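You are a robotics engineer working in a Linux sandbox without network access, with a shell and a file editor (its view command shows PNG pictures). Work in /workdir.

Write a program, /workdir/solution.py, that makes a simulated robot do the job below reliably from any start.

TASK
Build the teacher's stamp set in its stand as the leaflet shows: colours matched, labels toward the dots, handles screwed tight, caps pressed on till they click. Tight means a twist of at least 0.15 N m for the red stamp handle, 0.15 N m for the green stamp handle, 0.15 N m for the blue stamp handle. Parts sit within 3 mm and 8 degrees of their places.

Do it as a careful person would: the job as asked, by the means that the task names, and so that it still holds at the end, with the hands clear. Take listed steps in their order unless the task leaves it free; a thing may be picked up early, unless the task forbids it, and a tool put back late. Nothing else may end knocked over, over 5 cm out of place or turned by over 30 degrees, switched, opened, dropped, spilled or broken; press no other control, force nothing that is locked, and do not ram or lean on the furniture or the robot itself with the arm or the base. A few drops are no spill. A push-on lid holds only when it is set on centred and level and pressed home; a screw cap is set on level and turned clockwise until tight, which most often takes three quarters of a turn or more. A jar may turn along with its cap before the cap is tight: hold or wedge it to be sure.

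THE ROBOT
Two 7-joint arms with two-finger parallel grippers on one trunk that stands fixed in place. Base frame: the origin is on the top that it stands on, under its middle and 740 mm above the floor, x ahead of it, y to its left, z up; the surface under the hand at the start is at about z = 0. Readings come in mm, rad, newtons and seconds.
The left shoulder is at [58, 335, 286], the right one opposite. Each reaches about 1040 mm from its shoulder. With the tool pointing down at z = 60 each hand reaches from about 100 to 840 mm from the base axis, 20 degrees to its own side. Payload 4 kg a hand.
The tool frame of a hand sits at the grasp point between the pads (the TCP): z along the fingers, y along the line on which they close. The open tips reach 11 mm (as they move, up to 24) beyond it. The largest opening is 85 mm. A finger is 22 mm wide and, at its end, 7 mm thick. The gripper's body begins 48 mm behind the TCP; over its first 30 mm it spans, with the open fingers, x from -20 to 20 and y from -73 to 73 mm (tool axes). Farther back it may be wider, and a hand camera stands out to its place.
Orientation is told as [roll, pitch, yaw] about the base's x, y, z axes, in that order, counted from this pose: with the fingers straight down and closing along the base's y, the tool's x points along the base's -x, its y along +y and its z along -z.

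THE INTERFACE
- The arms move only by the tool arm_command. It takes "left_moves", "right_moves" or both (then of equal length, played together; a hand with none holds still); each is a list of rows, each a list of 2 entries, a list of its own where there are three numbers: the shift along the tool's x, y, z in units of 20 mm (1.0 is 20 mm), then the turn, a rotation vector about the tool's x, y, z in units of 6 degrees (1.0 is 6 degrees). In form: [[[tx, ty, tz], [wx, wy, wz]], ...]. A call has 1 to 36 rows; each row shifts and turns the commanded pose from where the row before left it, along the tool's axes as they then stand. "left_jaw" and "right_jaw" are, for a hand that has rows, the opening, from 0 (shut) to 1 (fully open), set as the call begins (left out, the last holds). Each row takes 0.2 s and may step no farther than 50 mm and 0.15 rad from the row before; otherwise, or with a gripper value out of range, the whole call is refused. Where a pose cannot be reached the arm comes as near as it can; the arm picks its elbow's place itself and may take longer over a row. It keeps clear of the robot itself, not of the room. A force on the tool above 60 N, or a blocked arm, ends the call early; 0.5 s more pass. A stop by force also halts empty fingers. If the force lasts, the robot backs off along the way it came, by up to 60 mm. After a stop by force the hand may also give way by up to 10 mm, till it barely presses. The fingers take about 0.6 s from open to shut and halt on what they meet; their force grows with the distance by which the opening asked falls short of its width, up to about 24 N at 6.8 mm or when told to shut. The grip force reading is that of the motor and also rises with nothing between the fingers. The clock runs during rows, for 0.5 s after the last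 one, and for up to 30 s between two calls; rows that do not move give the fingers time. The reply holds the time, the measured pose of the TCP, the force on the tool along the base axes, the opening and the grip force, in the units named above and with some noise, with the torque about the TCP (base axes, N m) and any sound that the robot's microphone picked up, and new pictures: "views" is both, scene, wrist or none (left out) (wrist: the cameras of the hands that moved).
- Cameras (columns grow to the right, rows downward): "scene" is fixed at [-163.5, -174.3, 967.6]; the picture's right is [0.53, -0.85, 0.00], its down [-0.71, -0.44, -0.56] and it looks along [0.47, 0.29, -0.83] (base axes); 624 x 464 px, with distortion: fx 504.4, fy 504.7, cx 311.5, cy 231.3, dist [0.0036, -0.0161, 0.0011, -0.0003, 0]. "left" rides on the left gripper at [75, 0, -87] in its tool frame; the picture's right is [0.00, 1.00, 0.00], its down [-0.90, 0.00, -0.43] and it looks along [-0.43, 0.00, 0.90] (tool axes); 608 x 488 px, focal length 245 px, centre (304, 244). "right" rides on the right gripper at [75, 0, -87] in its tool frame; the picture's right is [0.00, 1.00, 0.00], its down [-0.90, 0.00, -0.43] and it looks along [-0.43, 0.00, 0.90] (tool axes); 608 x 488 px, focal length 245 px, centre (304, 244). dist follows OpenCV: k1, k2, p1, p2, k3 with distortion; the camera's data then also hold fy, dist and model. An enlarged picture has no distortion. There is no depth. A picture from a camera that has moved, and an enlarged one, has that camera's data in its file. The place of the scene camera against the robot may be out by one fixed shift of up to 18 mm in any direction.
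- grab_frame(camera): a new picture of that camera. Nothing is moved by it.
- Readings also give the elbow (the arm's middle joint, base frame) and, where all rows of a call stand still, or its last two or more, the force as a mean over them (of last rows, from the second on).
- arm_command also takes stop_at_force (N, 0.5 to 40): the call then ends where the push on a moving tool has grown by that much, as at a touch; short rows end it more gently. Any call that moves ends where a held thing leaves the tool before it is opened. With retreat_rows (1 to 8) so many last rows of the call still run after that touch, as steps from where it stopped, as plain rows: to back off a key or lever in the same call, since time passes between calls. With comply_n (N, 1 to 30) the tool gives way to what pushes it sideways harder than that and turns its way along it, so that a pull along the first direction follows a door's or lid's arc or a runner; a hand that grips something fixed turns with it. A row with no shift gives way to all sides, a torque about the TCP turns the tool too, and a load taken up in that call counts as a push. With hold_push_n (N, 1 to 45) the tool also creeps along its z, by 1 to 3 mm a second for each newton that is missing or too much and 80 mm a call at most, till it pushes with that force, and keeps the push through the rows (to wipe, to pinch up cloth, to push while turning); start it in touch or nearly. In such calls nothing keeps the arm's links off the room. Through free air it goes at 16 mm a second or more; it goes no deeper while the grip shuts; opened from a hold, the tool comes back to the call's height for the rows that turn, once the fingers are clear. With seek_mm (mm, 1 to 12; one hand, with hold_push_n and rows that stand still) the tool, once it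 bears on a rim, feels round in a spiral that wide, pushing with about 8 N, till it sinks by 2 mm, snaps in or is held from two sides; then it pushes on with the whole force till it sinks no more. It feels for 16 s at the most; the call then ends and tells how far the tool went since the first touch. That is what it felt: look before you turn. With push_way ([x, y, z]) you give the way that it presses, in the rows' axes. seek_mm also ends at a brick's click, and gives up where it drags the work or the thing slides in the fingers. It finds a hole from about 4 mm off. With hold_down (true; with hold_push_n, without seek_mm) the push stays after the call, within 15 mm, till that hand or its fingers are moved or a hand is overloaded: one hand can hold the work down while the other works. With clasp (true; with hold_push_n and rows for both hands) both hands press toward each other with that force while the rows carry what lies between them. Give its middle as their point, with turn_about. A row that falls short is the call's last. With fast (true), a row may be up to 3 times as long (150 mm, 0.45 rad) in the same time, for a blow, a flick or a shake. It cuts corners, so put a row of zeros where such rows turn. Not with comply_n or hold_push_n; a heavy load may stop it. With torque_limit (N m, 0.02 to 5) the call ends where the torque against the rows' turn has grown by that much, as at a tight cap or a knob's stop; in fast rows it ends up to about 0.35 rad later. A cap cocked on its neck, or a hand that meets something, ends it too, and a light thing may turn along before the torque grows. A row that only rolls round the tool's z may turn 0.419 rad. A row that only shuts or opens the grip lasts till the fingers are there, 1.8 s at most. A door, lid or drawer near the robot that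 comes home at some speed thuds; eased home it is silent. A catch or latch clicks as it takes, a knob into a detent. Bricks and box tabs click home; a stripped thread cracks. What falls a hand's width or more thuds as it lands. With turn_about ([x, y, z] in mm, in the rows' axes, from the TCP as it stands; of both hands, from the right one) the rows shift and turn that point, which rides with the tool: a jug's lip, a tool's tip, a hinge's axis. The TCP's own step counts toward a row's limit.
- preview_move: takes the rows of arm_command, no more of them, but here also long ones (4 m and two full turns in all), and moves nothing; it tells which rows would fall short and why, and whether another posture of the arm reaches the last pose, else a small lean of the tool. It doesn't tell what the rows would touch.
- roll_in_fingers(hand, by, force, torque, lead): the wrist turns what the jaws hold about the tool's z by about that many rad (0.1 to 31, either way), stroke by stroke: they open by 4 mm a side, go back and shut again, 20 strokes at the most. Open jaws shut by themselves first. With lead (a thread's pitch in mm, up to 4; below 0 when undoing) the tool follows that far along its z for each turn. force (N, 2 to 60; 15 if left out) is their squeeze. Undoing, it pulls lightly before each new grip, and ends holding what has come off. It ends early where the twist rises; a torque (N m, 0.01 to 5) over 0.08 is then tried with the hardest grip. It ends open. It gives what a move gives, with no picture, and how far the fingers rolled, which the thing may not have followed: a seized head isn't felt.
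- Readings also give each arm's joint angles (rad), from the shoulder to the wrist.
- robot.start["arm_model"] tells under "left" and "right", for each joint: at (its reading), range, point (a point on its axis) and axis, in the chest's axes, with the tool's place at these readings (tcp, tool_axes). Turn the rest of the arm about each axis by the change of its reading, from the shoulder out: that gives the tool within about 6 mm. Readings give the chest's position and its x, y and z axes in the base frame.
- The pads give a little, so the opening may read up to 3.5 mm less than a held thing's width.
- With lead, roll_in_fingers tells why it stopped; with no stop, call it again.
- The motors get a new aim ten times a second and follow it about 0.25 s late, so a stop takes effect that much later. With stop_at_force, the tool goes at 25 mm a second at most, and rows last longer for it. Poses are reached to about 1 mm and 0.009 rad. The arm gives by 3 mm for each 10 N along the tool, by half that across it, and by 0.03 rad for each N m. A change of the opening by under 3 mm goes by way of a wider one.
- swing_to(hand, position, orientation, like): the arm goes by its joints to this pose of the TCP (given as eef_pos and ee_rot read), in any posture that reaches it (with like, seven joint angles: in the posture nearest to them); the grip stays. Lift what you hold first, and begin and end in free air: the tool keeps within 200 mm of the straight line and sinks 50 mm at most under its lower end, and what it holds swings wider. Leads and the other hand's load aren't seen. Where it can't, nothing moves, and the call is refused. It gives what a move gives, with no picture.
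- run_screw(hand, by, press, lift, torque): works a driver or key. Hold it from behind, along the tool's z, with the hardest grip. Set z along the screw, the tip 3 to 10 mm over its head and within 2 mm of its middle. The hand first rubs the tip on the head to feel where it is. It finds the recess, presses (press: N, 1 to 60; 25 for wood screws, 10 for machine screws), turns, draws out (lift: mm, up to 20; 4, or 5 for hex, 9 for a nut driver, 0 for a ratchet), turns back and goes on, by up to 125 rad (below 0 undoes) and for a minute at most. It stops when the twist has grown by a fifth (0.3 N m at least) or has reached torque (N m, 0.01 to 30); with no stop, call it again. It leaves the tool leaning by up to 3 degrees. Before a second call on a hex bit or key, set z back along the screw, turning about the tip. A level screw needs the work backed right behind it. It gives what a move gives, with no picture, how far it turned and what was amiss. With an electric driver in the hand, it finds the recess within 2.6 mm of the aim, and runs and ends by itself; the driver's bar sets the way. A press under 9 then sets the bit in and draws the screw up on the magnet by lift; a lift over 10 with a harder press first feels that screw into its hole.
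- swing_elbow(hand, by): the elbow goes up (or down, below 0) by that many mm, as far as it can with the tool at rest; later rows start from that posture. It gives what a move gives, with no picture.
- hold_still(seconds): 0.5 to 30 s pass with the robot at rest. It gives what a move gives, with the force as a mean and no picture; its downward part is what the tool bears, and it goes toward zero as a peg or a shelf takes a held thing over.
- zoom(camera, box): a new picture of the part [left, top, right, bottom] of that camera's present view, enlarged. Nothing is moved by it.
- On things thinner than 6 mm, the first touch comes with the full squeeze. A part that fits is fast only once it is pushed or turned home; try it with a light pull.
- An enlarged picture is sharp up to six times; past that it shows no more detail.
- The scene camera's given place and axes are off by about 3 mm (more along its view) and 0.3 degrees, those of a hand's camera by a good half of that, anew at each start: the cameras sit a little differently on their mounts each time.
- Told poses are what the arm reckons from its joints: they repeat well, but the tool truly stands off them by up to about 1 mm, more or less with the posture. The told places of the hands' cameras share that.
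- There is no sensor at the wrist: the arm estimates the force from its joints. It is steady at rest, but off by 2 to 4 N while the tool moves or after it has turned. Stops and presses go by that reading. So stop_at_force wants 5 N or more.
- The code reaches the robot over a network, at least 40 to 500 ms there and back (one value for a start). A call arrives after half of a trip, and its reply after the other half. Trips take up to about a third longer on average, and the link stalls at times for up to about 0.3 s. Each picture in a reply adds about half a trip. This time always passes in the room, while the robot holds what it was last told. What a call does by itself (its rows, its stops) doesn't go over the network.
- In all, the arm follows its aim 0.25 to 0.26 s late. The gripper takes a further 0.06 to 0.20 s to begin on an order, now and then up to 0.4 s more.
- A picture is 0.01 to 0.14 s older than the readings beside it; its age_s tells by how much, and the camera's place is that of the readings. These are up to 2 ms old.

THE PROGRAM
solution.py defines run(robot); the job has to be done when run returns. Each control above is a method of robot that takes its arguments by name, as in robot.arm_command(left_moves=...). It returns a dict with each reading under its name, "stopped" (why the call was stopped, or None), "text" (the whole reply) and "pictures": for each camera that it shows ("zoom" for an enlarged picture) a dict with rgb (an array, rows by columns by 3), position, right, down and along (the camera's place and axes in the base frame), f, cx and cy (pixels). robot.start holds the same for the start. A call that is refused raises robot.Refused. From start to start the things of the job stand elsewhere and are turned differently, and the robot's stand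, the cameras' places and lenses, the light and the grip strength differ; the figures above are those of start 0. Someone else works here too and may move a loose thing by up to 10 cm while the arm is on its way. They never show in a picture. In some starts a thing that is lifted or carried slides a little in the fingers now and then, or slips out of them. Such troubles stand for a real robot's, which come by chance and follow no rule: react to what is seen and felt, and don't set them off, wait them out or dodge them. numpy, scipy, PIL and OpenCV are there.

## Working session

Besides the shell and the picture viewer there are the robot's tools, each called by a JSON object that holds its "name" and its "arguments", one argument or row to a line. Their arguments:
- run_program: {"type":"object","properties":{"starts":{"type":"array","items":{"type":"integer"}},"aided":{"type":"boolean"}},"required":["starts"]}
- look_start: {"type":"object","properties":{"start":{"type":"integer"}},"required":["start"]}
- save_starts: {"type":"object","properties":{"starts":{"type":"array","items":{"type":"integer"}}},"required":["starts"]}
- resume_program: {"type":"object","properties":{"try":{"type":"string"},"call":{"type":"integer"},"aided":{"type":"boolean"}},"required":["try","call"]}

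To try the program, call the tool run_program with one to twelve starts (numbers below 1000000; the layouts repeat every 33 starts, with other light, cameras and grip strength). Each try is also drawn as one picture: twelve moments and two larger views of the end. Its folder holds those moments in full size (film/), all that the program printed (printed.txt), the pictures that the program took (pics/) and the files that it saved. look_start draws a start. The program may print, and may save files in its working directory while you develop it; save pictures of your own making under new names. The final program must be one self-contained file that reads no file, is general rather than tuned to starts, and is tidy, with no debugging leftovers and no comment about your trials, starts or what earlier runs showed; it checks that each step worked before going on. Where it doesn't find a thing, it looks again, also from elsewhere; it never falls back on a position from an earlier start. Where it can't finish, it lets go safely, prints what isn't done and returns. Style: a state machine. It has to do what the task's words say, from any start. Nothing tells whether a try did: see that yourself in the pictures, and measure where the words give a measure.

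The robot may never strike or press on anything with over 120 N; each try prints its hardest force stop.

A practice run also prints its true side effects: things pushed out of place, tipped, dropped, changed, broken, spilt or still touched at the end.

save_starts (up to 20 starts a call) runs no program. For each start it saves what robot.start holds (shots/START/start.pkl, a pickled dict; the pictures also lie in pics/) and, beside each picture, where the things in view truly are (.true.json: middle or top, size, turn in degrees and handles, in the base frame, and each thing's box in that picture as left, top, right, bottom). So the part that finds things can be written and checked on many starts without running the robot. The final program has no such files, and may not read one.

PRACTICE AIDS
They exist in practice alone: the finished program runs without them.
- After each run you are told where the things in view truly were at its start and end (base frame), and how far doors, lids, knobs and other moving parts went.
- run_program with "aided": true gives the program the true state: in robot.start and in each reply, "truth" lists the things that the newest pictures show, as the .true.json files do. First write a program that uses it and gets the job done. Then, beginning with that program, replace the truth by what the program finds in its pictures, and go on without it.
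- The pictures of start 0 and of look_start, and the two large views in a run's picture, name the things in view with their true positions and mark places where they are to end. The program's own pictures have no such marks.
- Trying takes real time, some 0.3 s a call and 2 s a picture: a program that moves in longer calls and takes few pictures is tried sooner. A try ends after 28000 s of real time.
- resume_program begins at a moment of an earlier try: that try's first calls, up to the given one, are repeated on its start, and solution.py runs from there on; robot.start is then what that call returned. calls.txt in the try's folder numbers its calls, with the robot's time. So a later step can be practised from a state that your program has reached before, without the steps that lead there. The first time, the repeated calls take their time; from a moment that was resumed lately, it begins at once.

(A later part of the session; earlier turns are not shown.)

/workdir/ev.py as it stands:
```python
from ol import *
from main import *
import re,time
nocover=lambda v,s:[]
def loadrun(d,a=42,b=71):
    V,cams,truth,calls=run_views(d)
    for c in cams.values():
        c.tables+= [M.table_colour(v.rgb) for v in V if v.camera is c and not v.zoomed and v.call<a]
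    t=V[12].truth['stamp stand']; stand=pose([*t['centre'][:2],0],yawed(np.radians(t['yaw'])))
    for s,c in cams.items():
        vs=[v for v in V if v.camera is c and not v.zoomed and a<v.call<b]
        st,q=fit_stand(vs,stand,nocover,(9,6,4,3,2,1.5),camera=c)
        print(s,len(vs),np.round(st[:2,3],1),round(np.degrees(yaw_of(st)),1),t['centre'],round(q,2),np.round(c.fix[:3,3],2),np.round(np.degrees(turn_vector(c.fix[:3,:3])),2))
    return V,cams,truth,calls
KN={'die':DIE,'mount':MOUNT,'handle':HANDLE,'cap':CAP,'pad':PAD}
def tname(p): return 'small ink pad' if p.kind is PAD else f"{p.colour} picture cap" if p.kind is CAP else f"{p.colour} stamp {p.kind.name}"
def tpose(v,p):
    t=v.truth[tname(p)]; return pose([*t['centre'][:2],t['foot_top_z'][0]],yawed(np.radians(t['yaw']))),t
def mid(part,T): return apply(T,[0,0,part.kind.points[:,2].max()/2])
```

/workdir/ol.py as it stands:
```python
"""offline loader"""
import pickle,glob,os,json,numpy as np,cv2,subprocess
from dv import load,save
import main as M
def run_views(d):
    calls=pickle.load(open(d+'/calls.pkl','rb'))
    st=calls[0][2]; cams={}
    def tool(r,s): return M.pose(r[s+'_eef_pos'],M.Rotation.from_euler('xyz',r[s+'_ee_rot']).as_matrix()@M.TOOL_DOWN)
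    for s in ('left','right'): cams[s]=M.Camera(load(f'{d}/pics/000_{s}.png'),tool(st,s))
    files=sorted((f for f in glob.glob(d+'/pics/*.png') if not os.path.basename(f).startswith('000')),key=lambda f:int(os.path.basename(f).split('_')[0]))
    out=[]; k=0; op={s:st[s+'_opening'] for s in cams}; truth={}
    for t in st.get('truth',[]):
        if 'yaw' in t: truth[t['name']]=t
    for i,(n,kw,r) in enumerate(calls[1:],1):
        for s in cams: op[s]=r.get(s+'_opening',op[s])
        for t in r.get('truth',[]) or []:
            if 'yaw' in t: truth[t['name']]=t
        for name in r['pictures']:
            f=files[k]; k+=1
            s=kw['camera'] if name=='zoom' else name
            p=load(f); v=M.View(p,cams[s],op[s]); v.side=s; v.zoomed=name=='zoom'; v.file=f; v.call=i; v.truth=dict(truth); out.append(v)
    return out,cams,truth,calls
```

{"name": "run_program", "arguments": {
  "starts": [0,4,5,1,9,20],
  "aided": true
}}

```text
start 0: the program ran to its end; ended at 1509 s after 733 calls; force stops 0; side effects: none; picture: runs/011_start0/film.png
truly, at the start (base frame, mm): stamp stand middle [311.0, 146.0, 15.0], turned -110.0 degrees; red stamp die middle [348.0, 305.0, 21.0], turned -8.0 degrees; red stamp mount middle [211.0, -40.0, 14.0], turned -112.0 degrees; green stamp die middle [153.0, 69.0, 21.0], turned -109.0 degrees; green stamp mount middle [124.0, -131.0, 10.0], turned -150.0 degrees; blue stamp die middle [103.0, -17.0, 21.0], turned 176.0 degrees; blue stamp mount middle [492.0, -143.0, 10.0], turned -159.0 degrees; small ink pad middle [201.0, 441.0, 18.0], turned 29.0 degrees; red stamp handle middle [312.0, 407.0, 34.0], turned 16.0 degrees; red picture cap middle [507.0, 449.0, 6.0], turned -9.0 degrees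; green stamp handle middle [272.0, 305.0, 26.0], turned 0.0 degrees; green picture cap middle [525.0, 536.0, 6.0], turned 137.0 degrees; blue stamp handle middle [194.0, 616.0, 26.0], turned -119.0 degrees; blue picture cap middle [206.0, 336.0, 6.0], turned 123.0 degrees; stamp set leaflet middle [550.0, 196.0, 133.0], turned -89.0 degrees; die tray middle [305.0, -65.0, 6.0], turned 0.0 degrees
truly, at the end (base frame, mm): stamp stand middle [310.0, 147.0, 15.0], turned -111.0 degrees; red stamp mount middle [373.0, 168.0, 43.0], turned -110.0 degrees; green stamp mount middle [343.0, 90.0, 43.0], turned -110.0 degrees; blue stamp mount middle [294.0, 198.0, 43.0], turned -110.0 degrees; small ink pad middle [258.0, 122.0, 33.0], turned -21.0 degrees; red stamp handle middle [373.0, 168.0, 79.0], turned -85.0 degrees; red picture cap middle [373.0, 168.0, 105.0], turned -6.0 degrees; green stamp handle middle [343.0, 89.0, 79.0], turned -2.0 degrees; green picture cap middle [343.0, 89.0, 105.0], turned 135.0 degrees; blue stamp handle middle [294.0, 197.0, 79.0], turned 171.0 degrees; blue picture cap middle [294.0, 197.0, 105.0], turned 129.0 degrees; blue printed t-shirt middle [365.0, -287.0, 37.0], its own corners (two of the hem, then the upper outer ends) [[285.0, -295.0, 6.0], [358.0, -278.0, 5.0], [411.0, -387.0, 5.0], [309.0, -217.0, 5.0]], the middle of its top edge [457.0, -311.0, 6.0], 20% lying open; shirt tub middle [370.0, -300.0, 45.0], turned -90.0 degrees; handle board middle [300.0, 450.0, 10.0], turned -90.0 degrees
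truly, parts that move: copier power switch turns from 0 (shut) to 50 (open) degrees: 50 at the start, 50 to 50 on the way, 50 at the end
Not done: ink pad

start 4: the program ran to its end; ended at 1513 s after 701 calls; force stops 0; side effects: none; picture: runs/011_start4/film.png
truly, at the start (base frame, mm): stamp stand middle [323.0, 211.0, 15.0], turned 9.0 degrees; red stamp die middle [148.0, 54.0, 21.0], turned 155.0 degrees; red stamp mount middle [500.0, -117.0, 10.0], turned -125.0 degrees; green stamp die middle [164.0, 142.0, 21.0], turned 29.0 degrees; green stamp mount middle [398.0, 54.0, 10.0], turned 123.0 degrees; blue stamp die middle [88.0, -105.0, 21.0], turned -161.0 degrees; blue stamp mount middle [316.0, 66.0, 10.0], turned -137.0 degrees; small ink pad middle [179.0, 307.0, 11.0], turned 115.0 degrees; red stamp handle middle [154.0, 234.0, 26.0], turned 112.0 degrees; red picture cap middle [370.0, 408.0, 14.0], turned -68.0 degrees; green stamp handle middle [461.0, 583.0, 26.0], turned 100.0 degrees; green picture cap middle [176.0, 451.0, 6.0], turned -58.0 degrees; blue stamp handle middle [366.0, 620.0, 26.0], turned 31.0 degrees; blue picture cap middle [283.0, 583.0, 6.0], turned 87.0 degrees; die tray middle [305.0, -65.0, 6.0], turned 0.0 degrees; stamp set leaflet middle [545.0, 199.0, 133.0], turned -91.0 degrees
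truly, at the end (base frame, mm): stamp stand middle [322.0, 208.0, 15.0], turned 9.0 degrees; red stamp mount middle [272.0, 252.0, 43.0], turned 10.0 degrees; green stamp mount middle [355.0, 266.0, 43.0], turned 9.0 degrees; blue stamp mount middle [286.0, 170.0, 43.0], turned 9.0 degrees; small ink pad middle [593.0, -131.0, 11.0], turned -180.0 degrees; red stamp handle middle [272.0, 253.0, 79.0], turned 30.0 degrees; red picture cap middle [272.0, 253.0, 105.0], turned 177.0 degrees; green stamp handle middle [355.0, 266.0, 79.0], turned -10.0 degrees; green picture cap middle [355.0, 266.0, 105.0], turned 180.0 degrees; blue stamp handle middle [285.0, 170.0, 79.0], turned -71.0 degrees; blue picture cap middle [285.0, 170.0, 105.0], turned -51.0 degrees; blue printed t-shirt middle [365.0, -287.0, 37.0], its own corners (two of the hem, then the upper outer ends) [[285.0, -295.0, 6.0], [358.0, -278.0, 5.0], [411.0, -387.0, 5.0], [309.0, -217.0, 5.0]], the middle of its top edge [457.0, -311.0, 6.0], 20% lying open; shirt tub middle [370.0, -300.0, 45.0], turned -90.0 degrees; handle board middle [300.0, 450.0, 10.0], turned -90.0 degrees
truly, parts that move: copier power switch turns from 0 (shut) to 50 (open) degrees: 50 at the start, 50 to 50 on the way, 50 at the end
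Not done: ink pad

start 5: the program ran to its end; ended at 1518 s after 899 calls; force stops 0; side effects: none; picture: runs/011_start5/film.png
truly, at the start (base frame, mm): stamp stand middle [415.0, 7.0, 15.0], turned 1.0 degrees; red stamp die middle [770.0, 229.0, 21.0], turned -89.0 degrees; red stamp mount middle [581.0, -78.0, 10.0], turned -36.0 degrees; green stamp die middle [562.0, 42.0, 21.0], turned 111.0 degrees; green stamp mount middle [669.0, -149.0, 10.0], turned -70.0 degrees; blue stamp die middle [666.0, 18.0, 25.0], turned 27.0 degrees; blue stamp mount middle [548.0, 124.0, 10.0], turned -104.0 degrees; small ink pad middle [91.0, 232.0, 11.0], turned -22.0 degrees; red stamp handle middle [278.0, 51.0, 34.0], turned -23.0 degrees; red picture cap middle [221.0, 77.0, 14.0], turned 149.0 degrees; green stamp handle middle [264.0, -4.0, 34.0], turned -31.0 degrees; green picture cap middle [255.0, -116.0, 6.0], turned -123.0 degrees; blue stamp handle middle [87.0, -5.0, 16.0], turned 89.0 degrees; blue picture cap middle [189.0, -116.0, 6.0], turned -76.0 degrees; stamp set leaflet middle [469.0, 291.0, 133.0], turned 0.0 degrees; handle board middle [211.0, 38.0, 10.0], turned -1.0 degrees
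truly, at the end (base frame, mm): stamp stand middle [409.0, 4.0, 15.0], turned 1.0 degrees; red stamp mount middle [366.0, 55.0, 43.0], turned 1.0 degrees; green stamp mount middle [450.0, 57.0, 43.0], turned 1.0 degrees; blue stamp mount middle [368.0, -29.0, 43.0], turned 2.0 degrees; small ink pad middle [453.0, -35.0, 33.0], turned 1.0 degrees; red stamp handle middle [366.0, 55.0, 79.0], turned -64.0 degrees; red picture cap middle [366.0, 55.0, 105.0], turned -144.0 degrees; green stamp handle middle [450.0, 57.0, 79.0], turned -88.0 degrees; green picture cap middle [450.0, 57.0, 105.0], turned -33.0 degrees; blue stamp handle middle [367.0, -29.0, 79.0], turned -150.0 degrees; blue picture cap middle [367.0, -29.0, 105.0], turned -87.0 degrees; stamp set leaflet middle [472.0, 299.0, 133.0], turned -2.0 degrees
truly, parts that move: copier power switch turns from 0 (shut) to 50 (open) degrees: 50 at the start, 50 to 50 on the way, 50 at the end
Not done: ink pad

start 1: the program ran to its end; ended at 1108 s after 729 calls; force stops 0; side effects: none; picture: runs/011_start1/film.png
truly, at the start (base frame, mm): stamp stand middle [324.0, 125.0, 15.0], turned 91.0 degrees; red stamp die middle [295.0, -220.0, 25.0], turned -85.0 degrees; red stamp mount middle [404.0, -188.0, 14.0], turned 100.0 degrees; green stamp die middle [184.0, -222.0, 21.0], turned 154.0 degrees; green stamp mount middle [122.0, -65.0, 10.0], turned -69.0 degrees; blue stamp die middle [428.0, -116.0, 25.0], turned -69.0 degrees; blue stamp mount middle [437.0, -21.0, 10.0], turned -43.0 degrees; small ink pad middle [274.0, 369.0, 19.0], turned 121.0 degrees; red stamp handle middle [472.0, 250.0, 16.0], turned 112.0 degrees; red picture cap middle [198.0, 307.0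, 6.0], turned 89.0 degrees; green stamp handle middle [377.0, 254.0, 34.0], turned 45.0 degrees; green picture cap middle [445.0, 312.0, 11.0], turned 127.0 degrees; blue stamp handle middle [527.0, 467.0, 26.0], turned -61.0 degrees; blue picture cap middle [142.0, 161.0, 6.0], turned -124.0 degrees; handle board middle [339.0, 336.0, 10.0], turned -81.0 degrees; stamp set leaflet middle [590.0, 110.0, 133.0], turned -90.0 degrees
truly, at the end (base frame, mm): stamp stand middle [324.0, 124.0, 15.0], turned 90.0 degrees; red stamp die middle [273.0, 81.0, 43.0], turned -90.0 degrees; red stamp mount middle [274.0, 80.0, 44.0], turned 90.0 degrees; green stamp die middle [272.0, 166.0, 43.0], turned 90.0 degrees; green stamp mount middle [272.0, 166.0, 44.0], turned 90.0 degrees; blue stamp die middle [356.0, 82.0, 43.0], turned 90.0 degrees; blue stamp mount middle [355.0, 82.0, 44.0], turned 90.0 degrees; small ink pad middle [274.0, 369.0, 19.0], turned 121.0 degrees; red stamp handle middle [472.0, 250.0, 16.0], turned 112.0 degrees; red picture cap middle [198.0, 307.0, 6.0], turned 89.0 degrees; green stamp handle middle [377.0, 254.0, 34.0], turned 45.0 degrees; green picture cap middle [445.0, 312.0, 11.0], turned 127.0 degrees; blue stamp handle middle [210.0, -12.0, 26.0], turned 180.0 degrees; blue picture cap middle [142.0, 161.0, 6.0], turned -124.0 degrees; blue printed t-shirt middle [415.0, -387.0, 37.0], its own corners (two of the hem, then the upper outer ends) [[335.0, -395.0, 6.0], [408.0, -379.0, 5.0], [461.0, -487.0, 5.0], [359.0, -317.0, 5.0]], the middle of its top edge [507.0, -411.0, 6.0], 20% lying open; shirt tub middle [420.0, -400.0, 45.0], turned -90.0 degrees
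Not done: blue handle, green handle, red handle, blue cap, green cap, red cap, ink pad

start 9: the program ran to its end; ended at 1510 s after 739 calls; force stops 0; side effects: none; picture: runs/011_start9/film.png
truly, at the start (base frame, mm): stamp stand middle [415.0, 30.0, 15.0], turned 0.0 degrees; red stamp die middle [627.0, -171.0, 21.0], turned 71.0 degrees; red stamp mount middle [715.0, 102.0, 14.0], turned 90.0 degrees; green stamp die middle [540.0, 68.0, 21.0], turned 179.0 degrees; green stamp mount middle [584.0, 157.0, 10.0], turned 8.0 degrees; blue stamp die middle [802.0, -182.0, 21.0], turned 39.0 degrees; blue stamp mount middle [672.0, -98.0, 10.0], turned 158.0 degrees; small ink pad middle [168.0, -119.0, 11.0], turned 147.0 degrees; red stamp handle middle [32.0, 166.0, 26.0], turned 143.0 degrees; red picture cap middle [203.0, 129.0, 14.0], turned 70.0 degrees; green stamp handle middle [240.0, -113.0, 26.0], turned 82.0 degrees; green picture cap middle [553.0, -33.0, 6.0], turned 179.0 degrees; blue stamp handle middle [28.0, 84.0, 26.0], turned -148.0 degrees; blue picture cap middle [329.0, 163.0, 6.0], turned -19.0 degrees; stamp set leaflet middle [472.0, 297.0, 133.0], turned 1.0 degrees; handle board middle [200.0, 50.0, 10.0], turned 0.0 degrees
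truly, at the end (base frame, mm): stamp stand middle [403.0, 22.0, 15.0], turned 1.0 degrees; red stamp mount middle [361.0, 73.0, 43.0], turned 1.0 degrees; green stamp mount middle [445.0, 76.0, 43.0], turned 1.0 degrees; blue stamp mount middle [362.0, -11.0, 43.0], turned 1.0 degrees; small ink pad middle [168.0, -119.0, 11.0], turned 147.0 degrees; red stamp handle middle [360.0, 72.0, 79.0], turned -180.0 degrees; red picture cap middle [360.0, 72.0, 105.0], turned 38.0 degrees; green stamp handle middle [444.0, 75.0, 79.0], turned -143.0 degrees; green picture cap middle [444.0, 75.0, 105.0], turned 162.0 degrees; blue stamp handle middle [362.0, -11.0, 79.0], turned -171.0 degrees; blue picture cap middle [362.0, -11.0, 105.0], turned 46.0 degrees; stamp set leaflet middle [472.0, 297.0, 133.0], turned 1.0 degrees; copier power switch middle [141.0, 558.0, 185.0], turned to 50.0 degrees (shut 0.0, open 50.0)
truly, parts that move: copier power switch turns from 0 (shut) to 50 (open) degrees: 50 at the start, 50 to 50 on the way, 50 at the end
Not done: ink pad

start 20: the program ran to its end; ended at 1524 s after 857 calls; force stops 0; side effects: none; picture: runs/011_start20/film.png
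truly, at the start (base frame, mm): stamp stand middle [152.0, -110.0, 15.0], turned -7.0 degrees; red stamp die middle [155.0, -261.0, 21.0], turned 147.0 degrees; red stamp mount middle [55.0, -422.0, 10.0], turned -43.0 degrees; green stamp die middle [223.0, -269.0, 21.0], turned 164.0 degrees; green stamp mount middle [174.0, -402.0, 14.0], turned -119.0 degrees; blue stamp die middle [446.0, -428.0, 21.0], turned 177.0 degrees; blue stamp mount middle [248.0, -423.0, 14.0], turned 127.0 degrees; small ink pad middle [228.0, 252.0, 11.0], turned 84.0 degrees; red stamp handle middle [447.0, 178.0, 26.0], turned 66.0 degrees; red picture cap middle [363.0, 45.0, 6.0], turned 50.0 degrees; green stamp handle middle [280.0, 52.0, 34.0], turned -166.0 degrees; green picture cap middle [165.0, 178.0, 14.0], turned 7.0 degrees; blue stamp handle middle [284.0, 143.0, 34.0], turned 3.0 degrees; blue picture cap middle [86.0, 19.0, 6.0], turned 116.0 degrees; stamp set leaflet middle [490.0, -140.0, 133.0], turned -90.0 degrees; blue printed t-shirt middle [315.0, -637.0, 37.0], its own corners (two of the hem, then the upper outer ends) [[235.0, -645.0, 6.0], [308.0, -629.0, 5.0], [361.0, -737.0, 5.0], [259.0, -567.0, 5.0]], the middle of its top edge [407.0, -661.0, 6.0], 20% lying open
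truly, at the end (base frame, mm): stamp stand middle [145.0, -110.0, 15.0], turned -7.0 degrees; red stamp die middle [110.0, -53.0, 43.0], turned 173.0 degrees; green stamp die middle [193.0, -64.0, 43.0], turned 173.0 degrees; green stamp mount middle [194.0, -64.0, 44.0], turned -8.0 degrees; blue stamp die middle [99.0, -136.0, 43.0], turned 173.0 degrees; blue stamp mount middle [99.0, -136.0, 44.0], turned -6.0 degrees; red stamp handle middle [447.0, 178.0, 26.0], turned 66.0 degrees; red picture cap middle [363.0, 45.0, 6.0], turned 50.0 degrees; green stamp handle middle [280.0, 52.0, 34.0], turned -166.0 degrees; green picture cap middle [165.0, 178.0, 14.0], turned 7.0 degrees; blue stamp handle middle [284.0, 143.0, 34.0], turned 3.0 degrees; blue picture cap middle [86.0, 19.0, 6.0], turned 116.0 degrees
truly, parts that move: copier power switch turns from 0 (shut) to 50 (open) degrees: 50 at the start, 50 to 50 on the way, 50 at the end
Not done: red mount, blue handle, green handle, red handle, blue cap, green cap, red cap, ink pad
```

```bash
cd /workdir; tail -qn1 runs/011*/log.txt
```

```text
[733 1508s] END real 2021
[729 1108s] END real 1452
[857 1521s] END real 2085
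[701 1513s] END real 1906
[899 1518s] END real 2192
[739 1510s] END real 2059
```

```bash
cd /workdir
grep -n "" runs/011_start0/log.txt | cut -c1-200 | sed -n '1,48p'
```

```text
1:[0 0s] SURVEY   cpu 0 real 0
2:[13 23s]    add_station at [428. 226. 434.]
3:[20 34s]    add_station at [311.  41. 433.]
4:[27 46s]    add_station at [348. 580. 433.]
5:[36 62s]    add_station at [ 427. -225.  433.]
6:[43 72s]    add_station at [309. -42. 432.]
7:[47 83s]    fit_stand (310.1,147.5,-0.0 y-110.0 t0.0) q 0.79 ERR [-0.9  1.5 -0. ] true y-110.0 t0
8:[47 83s]    fit_stand (313.3,145.9,-0.0 y-20.3 t0.0) q 0.27 ERR [ 2.3 -0.1 -0. ] true y-110.0 t0
9:[47 83s]    fit_stand (309.7,147.9,-0.0 y70.1 t0.0) q 0.45 ERR [-1.3  1.9 -0. ] true y-110.0 t0
10:[47 83s]    fit_stand (314.3,149.1,-0.0 y160.5 t0.0) q 0.31 ERR [ 3.3  3.1 -0. ] true y-110.0 t0
11:[47 83s] CALIBRATE  left cpu 14 real 93
12:[59 102s]    fit_stand (310.3,146.2,-0.0 y-110.0 t0.0) q 0.93 ERR [-0.7  0.2 -0. ] true y-110.0 t0 n 4 fix [ 0.61  0.21 -2.14] [-0.09  0.   -0.03]
13:[74 129s]    fit_stand (310.3,146.7,-0.0 y-109.8 t0.0) q 0.92 ERR [-0.7  0.7 -0. ] true y-110.0 t0 n 4 fix [-0.06 -0.65  0.03] [ 0.16 -0.02 -0.  ]
14:[74 129s] NEXT_PART  right cpu 15 real 137
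15:[74 129s] FIND blue die right cpu 15 real 137
16:[74 129s]    best_hint [103. -17.   9.] [1445. 1281. 1447.] None v0
17:[81 139s]    identify blue die (101.9,-17.3,-0.8 y176.4 t3.2) q 0.95 ERR [-0.3  0.6 -1.3] true y176.0 t0
18:[81 139s]    settled (102.3,-16.8,-0.5 y176.4 t0.0) ERR [-0.7  0.2 -1. ] true y176.0 t0
19:[81 139s] PICK blue die right cpu 23 real 164
20:[84 148s]    retrace (102.1,-16.7,-0.8 y176.2 t0.0) moved [-0.3 -0.1  0.4] 0.2d q 0.99 ERR [-0.9  0.3 -1.3] true y176.0 t0
21:[86 154s]    move r stop=7.0 at [102.6 -16.2  33.3] off [0.5 0.5 0.2] w 44.5 F [-0.2, 0.9, 0.4]  
22:[87 156s]    move r open=0.0 at [102.6 -16.3  33.4] w 30.1 F [0.6, 0.7, 1.3]  
23:[88 157s] CHECK_GRIP blue die right cpu 23 real 184
24:[89 157s]    trace_held (101.3,-15.8,71.7 y176.2 t0.3) moved [ 0.1 -0.   0.9] 0.5d q 0.88 ERR [-1.7  0.  -0.8] true y176.0 t0
25:[89 157s] CARRY blue die right cpu 23 real 187
26:[92 161s]    fit_stand (310.2,146.9,0.0 y-109.7 t0.0) q 0.79 ERR [-0.8  0.9  0. ] true y-110.0 t0
27:[93 161s]    trace_held (282.4,163.8,97.2 y-109.9 t0.3) moved [-0.  -0.   0.1] 0.1d q 0.93 ERR [-0.6 -0.3 -1.3] true y-110.0 t0
28:[93 161s] SET_IN blue die right cpu 23 real 198
29:[95 165s]    move r stop=7.0 at [295.1 197.5  70.9] off [0.9 0.4 0.2] w 30.1 F [0.5, 0.0, 1.2] togoal [0.7 0.7] h 36.2  
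30:[96 167s]    move r X stop=7.0 at [294.  197.   60.7] off [ 0.8  0.3 10. ] w 30.1 F [0.7, 0.1, -0.4] togoal [-0.1 -0.2] h 26.0 the force on the tool changed by as much as was as 
31:[97 169s]    move r hold=6.0 at [294.2 197.8  60.5] w 30.1 F [-1.0, -2.8, 5.3] togoal [ 0.6 -0.4] h 25.8  
32:[98 186s]    move r hold=9.0 seek=3.0 at [293.3 196.2  55.5] w 30.1 F [5.0, -5.0, 6.5] togoal [-0.4  0.1] h 20.8  
33:[98 186s] RELEASE blue die right cpu 23 real 243
34:[100 190s]    move r X  at [287.  196.7  95.8] off [-4.9  1.5 -4.7] w 40.0 F [0.9, 0.3, -1.9]  
35:[100 190s] VERIFY blue die right cpu 23 real 247
36:[102 192s]    fit_stand (309.9,146.1,0.0 y-109.8 t0.0) q 0.94 ERR [-1.1  0.1  0. ] true y-110.0 t0
37:[103 192s]    trace blue die (293.6,196.6,22.4 y-110.0 t1.2) moved [-0.4 -0.6 -0.4] 1.2d q 0.94 ERR [-0.7  0.3 -0.1] true y-110.0 t0
38:[103 192s] NEXT_PART blue die right cpu 24 real 252
39:[103 192s] FIND green die right cpu 24 real 252
40:[103 192s]    best_hint [152.  70.   5.] [1536. 1140. 1535.] None v0
41:[110 201s]    identify green die (152.4,68.5,-1.1 y70.4 t2.3) q 0.85 ERR [-0.1  0.2 -1.6] true y-109.0 t0
42:[110 201s]    settled (152.6,68.8,-1.2 y70.5 t0.0) ERR [-0.4 -0.2 -1.7] true y-109.0 t0
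43:[110 201s] PICK green die right cpu 30 real 271
44:[113 207s]    retrace (152.6,68.7,-0.7 y70.6 t0.0) moved [-0.1  0.1 -0.5] 0.2d q 0.98 ERR [-0.4 -0.3 -1.2] true y-109.0 t0
45:[115 212s]    move r stop=7.0 at [153.4  69.   32.6] off [ 0.8  0.3 -0.1] w 44.8 F [0.3, 2.0, 0.3]  
46:[116 214s]    move r open=0.0 at [153.3  69.   32.4] w 30.1 F [1.0, 1.0, 0.6]  
47:[117 216s] CHECK_GRIP green die right cpu 30 real 291
48:[118 216s]    trace_held (152.3,68.3,75.0 y70.6 t0.2) moved [-0.2 -0.  -0.3] 0.4d q 0.90 ERR [-0.7 -0.8 -0.5] true y-109.0 t0
```

```bash
cd /workdir && awk '/FIND blue handle/{f=1} f' runs/011_start0/log.txt | cut -c1-200 | head -34; echo ...; awk '/FIND blue cap/{f=1} f' runs/011_start0/log.txt | cut -c1-200 | head -30; echo ...;  awk '/FIND ink pad/{f=1} f' runs/011_start0/log.txt | cut -c1-200 | head -70
```

```text
[313 526s] FIND blue handle left cpu 69 real 710
[313 526s]    best_hint [199. 615.  43.] [837.] None v0
[320 536s]    identify blue handle (194.1,615.1,0.1 y-7.0 t0.1) q 0.95 ERR [ 0.1 -0.9  0.1] true y-119.0 t0
[320 536s]    settled (194.2,615.1,0.2 y-0.2 t0.0) ERR [ 0.2 -0.9  0.2] true y-119.0 t0
[320 536s] PICK blue handle left cpu 72 real 722
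[323 542s]    retrace (194.1,615.0,0.1 y-0.3 t0.0) moved [-0.1  0.   0. ] 0.1d q 1.00 ERR [ 0.1 -1.   0.1] true y-119.0 t0
[325 547s]    move l stop=7.0 at [194.4 614.7  51.4] off [ 0.3 -0.3 -0.5] w 42.9 F [-0.2, -0.9, 0.5]  
[326 549s]    move l open=0.0 at [194.2 614.9  51.6] w 28.5 F [0.2, -1.0, 0.1]  
[327 551s] CHECK_GRIP blue handle left cpu 73 real 732
[328 551s]    trace_held (194.0,614.6,71.6 y-0.2 t0.7) moved [-0.5  0.  -0.1] 0.4d q 0.86 ERR [-0.3 -1.5 -0.4] true y-119.0 t0
[328 551s] CARRY blue handle left cpu 73 real 733
[331 555s]    fit_stand (309.1,145.5,-0.3 y-110.2 t0.0) q 0.88 ERR [-1.9 -0.5 -0.3] true y-110.0 t0
[332 555s]    trace_held (261.9,212.1,128.2 y-42.7 t0.1) moved [ 0.1 -0.  -0.1] 0.1d q 0.89 ERR [-1.2  0.2  0.2] true y-161.0 t0
[332 555s] SET_IN blue handle left cpu 73 real 741
[334 559s]    move l stop=7.0 at [294.1 195.8 119.9] off [-0.1  0.1 -0.3] w 28.5 F [0.1, 0.3, 1.4] togoal [-0.1 -0. ] h 68.7  
[335 561s]    move l X stop=7.0 at [294.2 196.  107.5] off [-0.   0.4  6.3] w 28.5 F [-1.4, 1.1, -0.5] togoal [-0.1 -0.2] h 56.3 the force on the tool changed by as much as was as 
[336 563s]    move l hold=6.0 at [294.3 195.7 107.3] w 28.5 F [-2.9, 2.1, 5.8] togoal [ 0.1 -0.1] h 56.1  
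[336 563s] SCREW blue handle left cpu 73 real 749
[339 631s]    roll 16.93 None strokes 6 at [294.1 196.4 103. ]
[340 657s]    roll 2.094 the twist at the wrist rose to the torque asked for strokes 3 at [294.5 196.6 103.1]
[341 658s] VERIFY blue handle left cpu 73 real 863
[343 660s]    fit_stand (310.1,145.1,-0.1 y-110.4 t0.0) q 0.81 ERR [-0.9 -0.9 -0.1] true y-110.0 t0
[344 660s]    trace blue handle (294.4,196.3,52.8 y-109.8 t0.7) moved [0.1 0.6 0. ] 0.9d q 0.80 ERR [-0.3  0.3 -0.2] true y172.0 t0
[344 660s] NEXT_PART blue handle left cpu 73 real 867
[344 660s] FIND green handle left cpu 73 real 867
[344 660s]    best_hint [275. 305.  36.] [ 899. 1219. 1181.] None v0
[354 685s]    identify green handle (271.4,306.0,0.8 y-52.1 t0.0) q 0.92 ERR [-0.5  1.   0.8] true y0.0 t0
[354 685s]    settled (271.5,305.9,0.6 y-73.6 t0.0) ERR [-0.5  0.9  0.6] true y0.0 t0
[354 685s] PICK green handle right cpu 78 real 906
[357 691s]    retrace (271.0,305.4,-0.6 y-73.2 t0.0) moved [-0.7  0.2  1.2] 0.4d q 0.98 ERR [-1.   0.4 -0.6] true y0.0 t0
[359 696s]    move r stop=7.0 at [271.7 304.6  49.8] off [ 0.7 -0.8 -2. ] w 43.2 F [-0.9, -1.4, 1.0]  
[360 698s]    move r open=0.0 at [271.3 304.8  50.5] w 28.5 F [-1.4, -1.6, 1.1]  
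[361 699s] CHECK_GRIP green handle right cpu 79 real 929
[362 699s]    trace_held (271.6,305.2,119.4 y-73.5 t0.4) moved [ 1.5  0.1 -1.2] 0.5d q 0.77 ERR [-1.5  0.  -0.6] true y0.0 t0
...
[436 999s] FIND blue cap left cpu 97 real 1309
[436 999s]    best_hint [215. 334.   8.] [204. 324. 188. 301.  40.] None v0
[446 1025s]    identify blue cap (205.3,336.2,0.5 y7.1 t2.5) q 0.96 ERR [-0.9  0.2  0.5] true y123.0 t0
[446 1025s]    identify blue cap (205.3,336.2,0.5 y-150.2 t2.4) q 0.96 ERR [-0.9  0.2  0.5] true y123.0 t0
[446 1025s]    settled (204.9,336.2,0.3 y-117.0 t0.0) ERR [-1.1  0.2  0.3] true y123.0 t0
[446 1025s] PICK blue cap right cpu 108 real 1346
[449 1035s]    retrace (204.2,334.4,-4.5 y-111.7 t0.0) moved [-1.9  0.5  4.8] 5.2d q 0.81 ERR [-1.8 -1.6 -4.5] true y123.0 t0
[451 1040s]    move r stop=7.0 at [204.6 334.2  24.6] off [ 0.4 -0.2 -0.3] w 40.3 F [-1.4, 0.9, -1.0]  
[452 1042s]    move r open=0.0 at [204.5 334.5  25.3] w 25.6 F [-0.1, 0.1, -1.2]  
[453 1044s] CHECK_GRIP blue cap right cpu 109 real 1370
[454 1044s]    trace_held (205.1,335.9,117.6 y-117.1 t2.9) moved [ 1.5 -0.  -0.1] 2.7d q 0.92 ERR [-1.1 -0.4 -1.4] true y123.0 t0
[454 1044s] CARRY blue cap right cpu 109 real 1372
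[457 1047s]    fit_stand (309.4,145.8,-0.6 y-110.2 t0.0) q 0.77 ERR [-1.6 -0.2 -0.6] true y-110.0 t0
[458 1047s]    trace_held (277.1,164.9,175.7 y-110.4 t0.2) moved [-0. -0.  0.] 0.1d q 0.90 ERR [-0.9 -0.1 -1.3] true y130.0 t3
[458 1047s] SET_IN blue cap right cpu 109 real 1379
[460 1051s]    move r stop=7.0 at [295.2 196.4 137.6] off [1.5 0.5 0.3] w 25.6 F [0.0, 1.4, 1.9] togoal [1.2 1.1] h 111.3  
[461 1053s]    move r X stop=7.0 at [294.  196.2 125.7] off [1.8 0.9 5.4] w 25.6 F [-0.4, -1.9, 1.2] togoal [0.5 0.1] h 99.4 the force on the tool changed by as much as was as 
[462 1055s]    move r hold=6.0 at [293.5 196.1 125.1] w 25.6 F [0.1, -1.5, 6.3] togoal [ 0.2 -0.3] h 98.8  
[462 1055s] PRESS blue cap right cpu 109 real 1392
[463 1057s]    move r hold=16.0 at [294.1 196.3 123.8] w 25.6 F [-0.8, -3.5, 15.7] togoal [0.8 0.2] h 97.5  ['heard: snap']
[463 1057s] RELEASE blue cap right cpu 109 real 1398
[465 1061s]    move r X  at [294.1 197.1 158.1] off [ -0.6  -0.8 -10.7] w 35.5 F [-1.7, -1.6, -2.6]  
[465 1061s] VERIFY blue cap right cpu 109 real 1405
[467 1064s]    fit_stand (309.4,145.9,-0.6 y-110.1 t0.0) q 0.92 ERR [-1.6 -0.1 -0.6] true y-110.0 t0
[468 1064s]    trace blue cap (293.7,196.2,97.9 y-110.9 t3.5) moved [-0.6  0.   0.5] 3.6d q 0.81 ERR [-1.4 -0.1 -1.1] true y130.0 t0
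[468 1064s] NEXT_PART blue cap right cpu 109 real 1411
[468 1064s] FIND green cap right cpu 109 real 1411
[468 1064s]    best_hint [523. 522.   9.] [196. 133. 322. 261.] None v0
[477 1083s]    identify green cap (524.4,534.9,-0.4 y58.7 t1.3) q 0.97 ERR [-0.7 -1.  -0.4] true y137.0 t0
[477 1083s]    identify green cap (529.7,544.6,-1.2 y178.4 t73.3) q 0.13 ERR [-0.6 10.9 -5.5] true y137.0 t0
...
[549 1214s] FIND ink pad left cpu 139 real 1617
[549 1214s]    best_hint [200. 442.  26.] [763. 150. 876. 792.] None v0
[556 1228s]    identify ink pad (202.6,439.9,5.6 y28.6 t16.9) q 0.67 ERR [-1.6 -1.4 -1.9] true y29.0 t14
[556 1228s]    settled (202.6,439.9,5.6 y28.6 t16.9) ERR [-1.6 -1.4 -1.9] true y29.0 t14
[556 1228s] PICK ink pad left cpu 148 real 1643
[559 1235s]    retrace (199.9,438.6,5.5 y28.4 t14.8) moved [-2.3 -0.1  1.2] 2.4d q 0.80 ERR [-3.9 -2.5 -1.9] true y29.0 t14
[561 1240s]    move l stop=7.0 at [203.3 444.1  35.5] off [0.2 0.1 0.4] w 62.4 F [-0.4, -0.2, -0.1]  
[562 1241s]    move l open=0.0 at [203.6 444.4  35.6] w 48.0 F [-0.8, 0.2, 1.2]  
[563 1243s] CHECK_GRIP ink pad left cpu 148 real 1658
[564 1243s]    trace_held (216.0,451.4,96.6 y27.5 t12.5) moved [-1.1  0.3  1.2] 5.0d q 0.69 ERR [-4.3 -3.6 -2.7] true y29.0 t14
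[564 1243s] SET_DOWN ink pad left cpu 149 real 1660
[567 1251s]    trace_held (113.1,156.7,146.7 y-59.7 t0.2) moved [ 0.2 -0.7 -0.3] 0.3d q 0.71 ERR [-2.9  4.7 -1.3] true y-59.0 t1
[569 1254s]    move l stop=7.0 at [118.6 145.7  33.5] off [ 0.9  0.5 -0.9] w 48.0 F [2.0, -0.9, 1.3] foot [112.8 156.6   5.1]  
[570 1256s]    move l X stop=7.0 at [118.7 145.3  27.6] off [1.9 0.6 9.2] w 48.0 F [-2.2, -1.4, -1.2] foot [112.9 156.2  -0.7] the force on the tool changed by as much as was as 
[572 1260s] FIND ink pad left cpu 150 real 1681
[572 1260s]    best_hint [113. 156.  21.] [] ink pad v0
[582 1283s]    identify ink pad (114.1,151.0,-3.4 y31.2 t2.8) q 0.61 ERR [-0.7 -0.5 -3.4] true y-59.0 t0
[582 1283s]    settled (114.3,151.7,-3.4 y30.9 t0.0) ERR [-0.7 -0.3 -3.4] true y-59.0 t0
[582 1283s] PICK ink pad right cpu 158 real 1715
[585 1290s]    retrace (112.7,151.3,-5.4 y31.1 t0.0) moved [-1.6 -0.5  2. ] 0.1d q 0.66 ERR [-2.3 -0.7 -5.4] true y-59.0 t0
[587 1295s]    move r stop=7.0 at [112.4 150.   26.4] off [-0.3 -1.3 -1.6] w 62.1 F [0.1, 0.0, 0.5]  
[588 1297s]    move r open=0.0 at [112.5 150.1  26.8] w 48.0 F [-0.4, -0.1, 0.6]  
[589 1298s] CHECK_GRIP ink pad right cpu 158 real 1730
[590 1298s]    trace_held (113.0,151.1,120.8 y30.8 t3.5) moved [ 1.9 -0.1  3.2] 3.6d q 0.79 ERR [-2.5 -0.2 -3.2] true y-59.0 t1
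[590 1298s] CARRY ink pad right cpu 158 real 1732
[593 1302s]    fit_stand (309.7,146.3,0.0 y-110.1 t0.0) q 0.91 ERR [-1.3  0.3  0. ] true y-110.0 t0
[594 1302s]    trace_held (243.8,87.3,124.7 y69.7 t1.9) moved [-0.  -0.   2.5] 2.1d q 0.79 ERR [-1.1 -1.4 -2.3] true y-20.0 t5
[594 1302s] SET_IN ink pad right cpu 158 real 1739
[596 1305s]    move r stop=7.0 at [256.4 118.6  73.2] off [-0.8 -0.9 -1. ] w 48.0 F [1.5, 0.4, 0.9] togoal [-1.1 -0.5] h 35.0  
[597 1307s]    move r X stop=7.0 at [258.  120.   66.3] off [-0.1 -0.4 12.1] w 48.0 F [-0.9, -3.4, -0.5] togoal [0.7 0.5] h 28.1 the force on the tool changed by as much as was as 
[598 1309s]    move r hold=6.0 at [258.1 121.1  66. ] w 48.0 F [-3.8, -4.0, 6.1] togoal [2.1 0.2] h 27.8  
[599 1318s]    move r X hold=9.0 seek=3.0 at [256.2 120.4  58.9] w 48.0 F [-1.6, -3.4, -1.6] togoal [-0.2 -0.8] h 20.7 it sank and bears again, or is held from two sides 
[599 1318s] RELEASE ink pad right cpu 158 real 1769
[601 1321s] VERIFY ink pad right cpu 158 real 1773
[603 1323s]    fit_stand (309.2,147.0,-0.1 y-110.6 t0.0) q 0.95 ERR [-0.8  1.  -0.1] true y-111.0 t0
[604 1323s]    trace ink pad (256.0,121.0,16.2 y-111.0 t3.6) moved [-1.4 -0.6  5.8] 3.6d q 0.73 ERR [-2.  -1.7 -5.8] true y-21.0 t0
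[608 1329s]    fit_stand (309.1,147.0,-0.2 y-110.7 t0.0) q 0.89 ERR [-0.9  1.  -0.2] true y-111.0 t0
[609 1329s]    trace ink pad (251.4,124.3,10.2 y-111.1 t9.4) moved [-4.2 -1.5 11.8] 9.4d q 0.79 ERR [ -5.5   0.9 -12. ] true y-21.0 t0
[613 1334s]    fit_stand (309.1,147.0,-0.1 y-110.6 t0.0) q 0.89 ERR [-0.9  1.  -0.1] true y-111.0 t0
[614 1334s]    trace ink pad (251.3,124.3,10.5 y-111.1 t9.8) moved [-4.2 -1.5 11.5] 9.8d q 0.79 ERR [ -5.4   0.9 -11.7] true y-21.0 t0
[618 1340s]    fit_stand (309.0,147.1,-0.2 y-110.6 t0.0) q 0.97 ERR [-1.   1.1 -0.2] true y-111.0 t0
[619 1340s]    trace ink pad (252.3,125.3,9.9 y-109.9 t6.9) moved [-4.8  0.6 12. ] 6.9d q 0.84 ERR [ -4.4   3.4 -12.2] true y-21.0 t0
[619 1340s] NEXT_PART ink pad right cpu 159 real 1800
[619 1340s] FIND ink pad right cpu 159 real 1800
[619 1340s]    best_hint [257. 122.  44.] [] ink pad v0
[626 1349s]    identify ink pad (257.4,122.4,18.8 y69.4 t3.1) q 0.66 ERR [-1.2  0.6 -3.2] true y-21.0 t0
[626 1349s]    settled (256.5,122.7,18.6 y69.4 t0.0) ERR [-1.5  0.7 -3.4] true y-21.0 t0
[626 1349s] PICK ink pad right cpu 165 real 1817
[629 1358s]    retrace (255.9,120.1,15.5 y69.4 t0.0) moved [-2.7  0.3  3. ] 0.1d q 0.57 ERR [-2.1 -1.9 -6.5] true y-21.0 t0
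[631 1363s]    move r stop=7.0 at [255.9 120.3  51.1] off [ 0.   0.2 -0.4] w 62.1 F [0.3, -0.7, 0.7]  
[632 1365s]    move r open=0.0 at [255.9 120.4  51.6] w 48.0 F [1.2, -1.8, 2.2]  
[633 1367s] CHECK_GRIP ink pad right cpu 166 real 1835
[634 1367s]    trace_held (255.3,121.5,124.2 y69.2 t2.6) moved [ 1.5 -0.  -1.8] 2.3d q 0.81 ERR [-1.9 -0.9 -2.8] true y-21.0 t0
[634 1367s] CARRY ink pad right cpu 166 real 1837
[637 1369s]    fit_stand (308.9,147.2,0.0 y-110.7 t0.0) q 0.91 ERR [-1.1  0.2  0. ] true y-111.0 t0
[638 1369s]    trace_held (237.9,74.4,133.2 y69.2 t0.1) moved [-0. -0.  0.] 0.1d q 0.80 ERR [-1.1 -1.6 -2.8] true y-21.0 t3
[638 1369s] SET_IN ink pad right cpu 166 real 1843
[640 1373s]    move r stop=7.0 at [255.8 121.6  68.2] off [-0.5  0.1 -0.6] w 48.0 F [-0.3, 0.5, 0.5] togoal [ 0.  -0.5] h 35.4  
[641 1376s]    move r X stop=7.0 at [256.5 120.8  53.1] off [-0.3 -0.6  4.3] w 48.0 F [0.9, 0.9, 1.2] togoal [-0.5  0.5] h 20.3 the force on the tool changed by as much as was as 
[642 1377s]    move r hold=6.0 at [256.5 120.8  52.9] w 48.0 F [0.9, -1.4, 4.1] togoal [-0.4  0.4] h 20.1  
[642 1377s] RELEASE ink pad right cpu 166 real 1854
[644 1381s] VERIFY ink pad right cpu 166 real 1858
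[646 1383s]    fit_stand (308.7,147.1,-0.2 y-110.7 t0.0) q 0.93 ERR [-1.3  0.1 -0.2] true y-111.0 t0
[647 1383s]    trace ink pad (255.5,121.0,16.1 y-110.9 t3.3) moved [-1.7 -0.5  5.8] 3.3d q 0.73 ERR [-1.7 -1.6 -5.9] true y-21.0 t0
[651 1388s]    fit_stand (308.9,147.0,-0.2 y-110.7 t0.0) q 0.89 ERR [-1.1  0.  -0.2] true y-111.0 t0
[652 1388s]    trace ink pad (255.7,121.8,15.5 y-110.8 t4.0) moved [-1.3 -0.6  6.3] 4.0d q 0.73 ERR [-1.4 -1.  -6.5] true y-21.0 t0
[656 1393s]    fit_stand (308.7,147.1,-0.4 y-110.7 t0.0) q 0.95 ERR [-1.3  0.1 -0.4] true y-111.0 t0
[657 1393s]    trace ink pad (254.2,119.3,10.9 y-109.7 t3.5) moved [-3.4  0.1 10.8] 3.7d q 0.83 ERR [ -3.3  -2.1 -11.2] true y-21.0 t0
[661 1398s]    fit_stand (309.0,147.2,-0.4 y-110.7 t0.0) q 0.95 ERR [-1.   0.2 -0.4] true y-111.0 t0
[662 1398s]    trace ink pad (251.4,124.3,9.7 y-111.2 t7.7) moved [-4.5 -1.5 12. ] 7.7d q 0.81 ERR [ -4.8   1.1 -12.4] true y-21.0 t0
```

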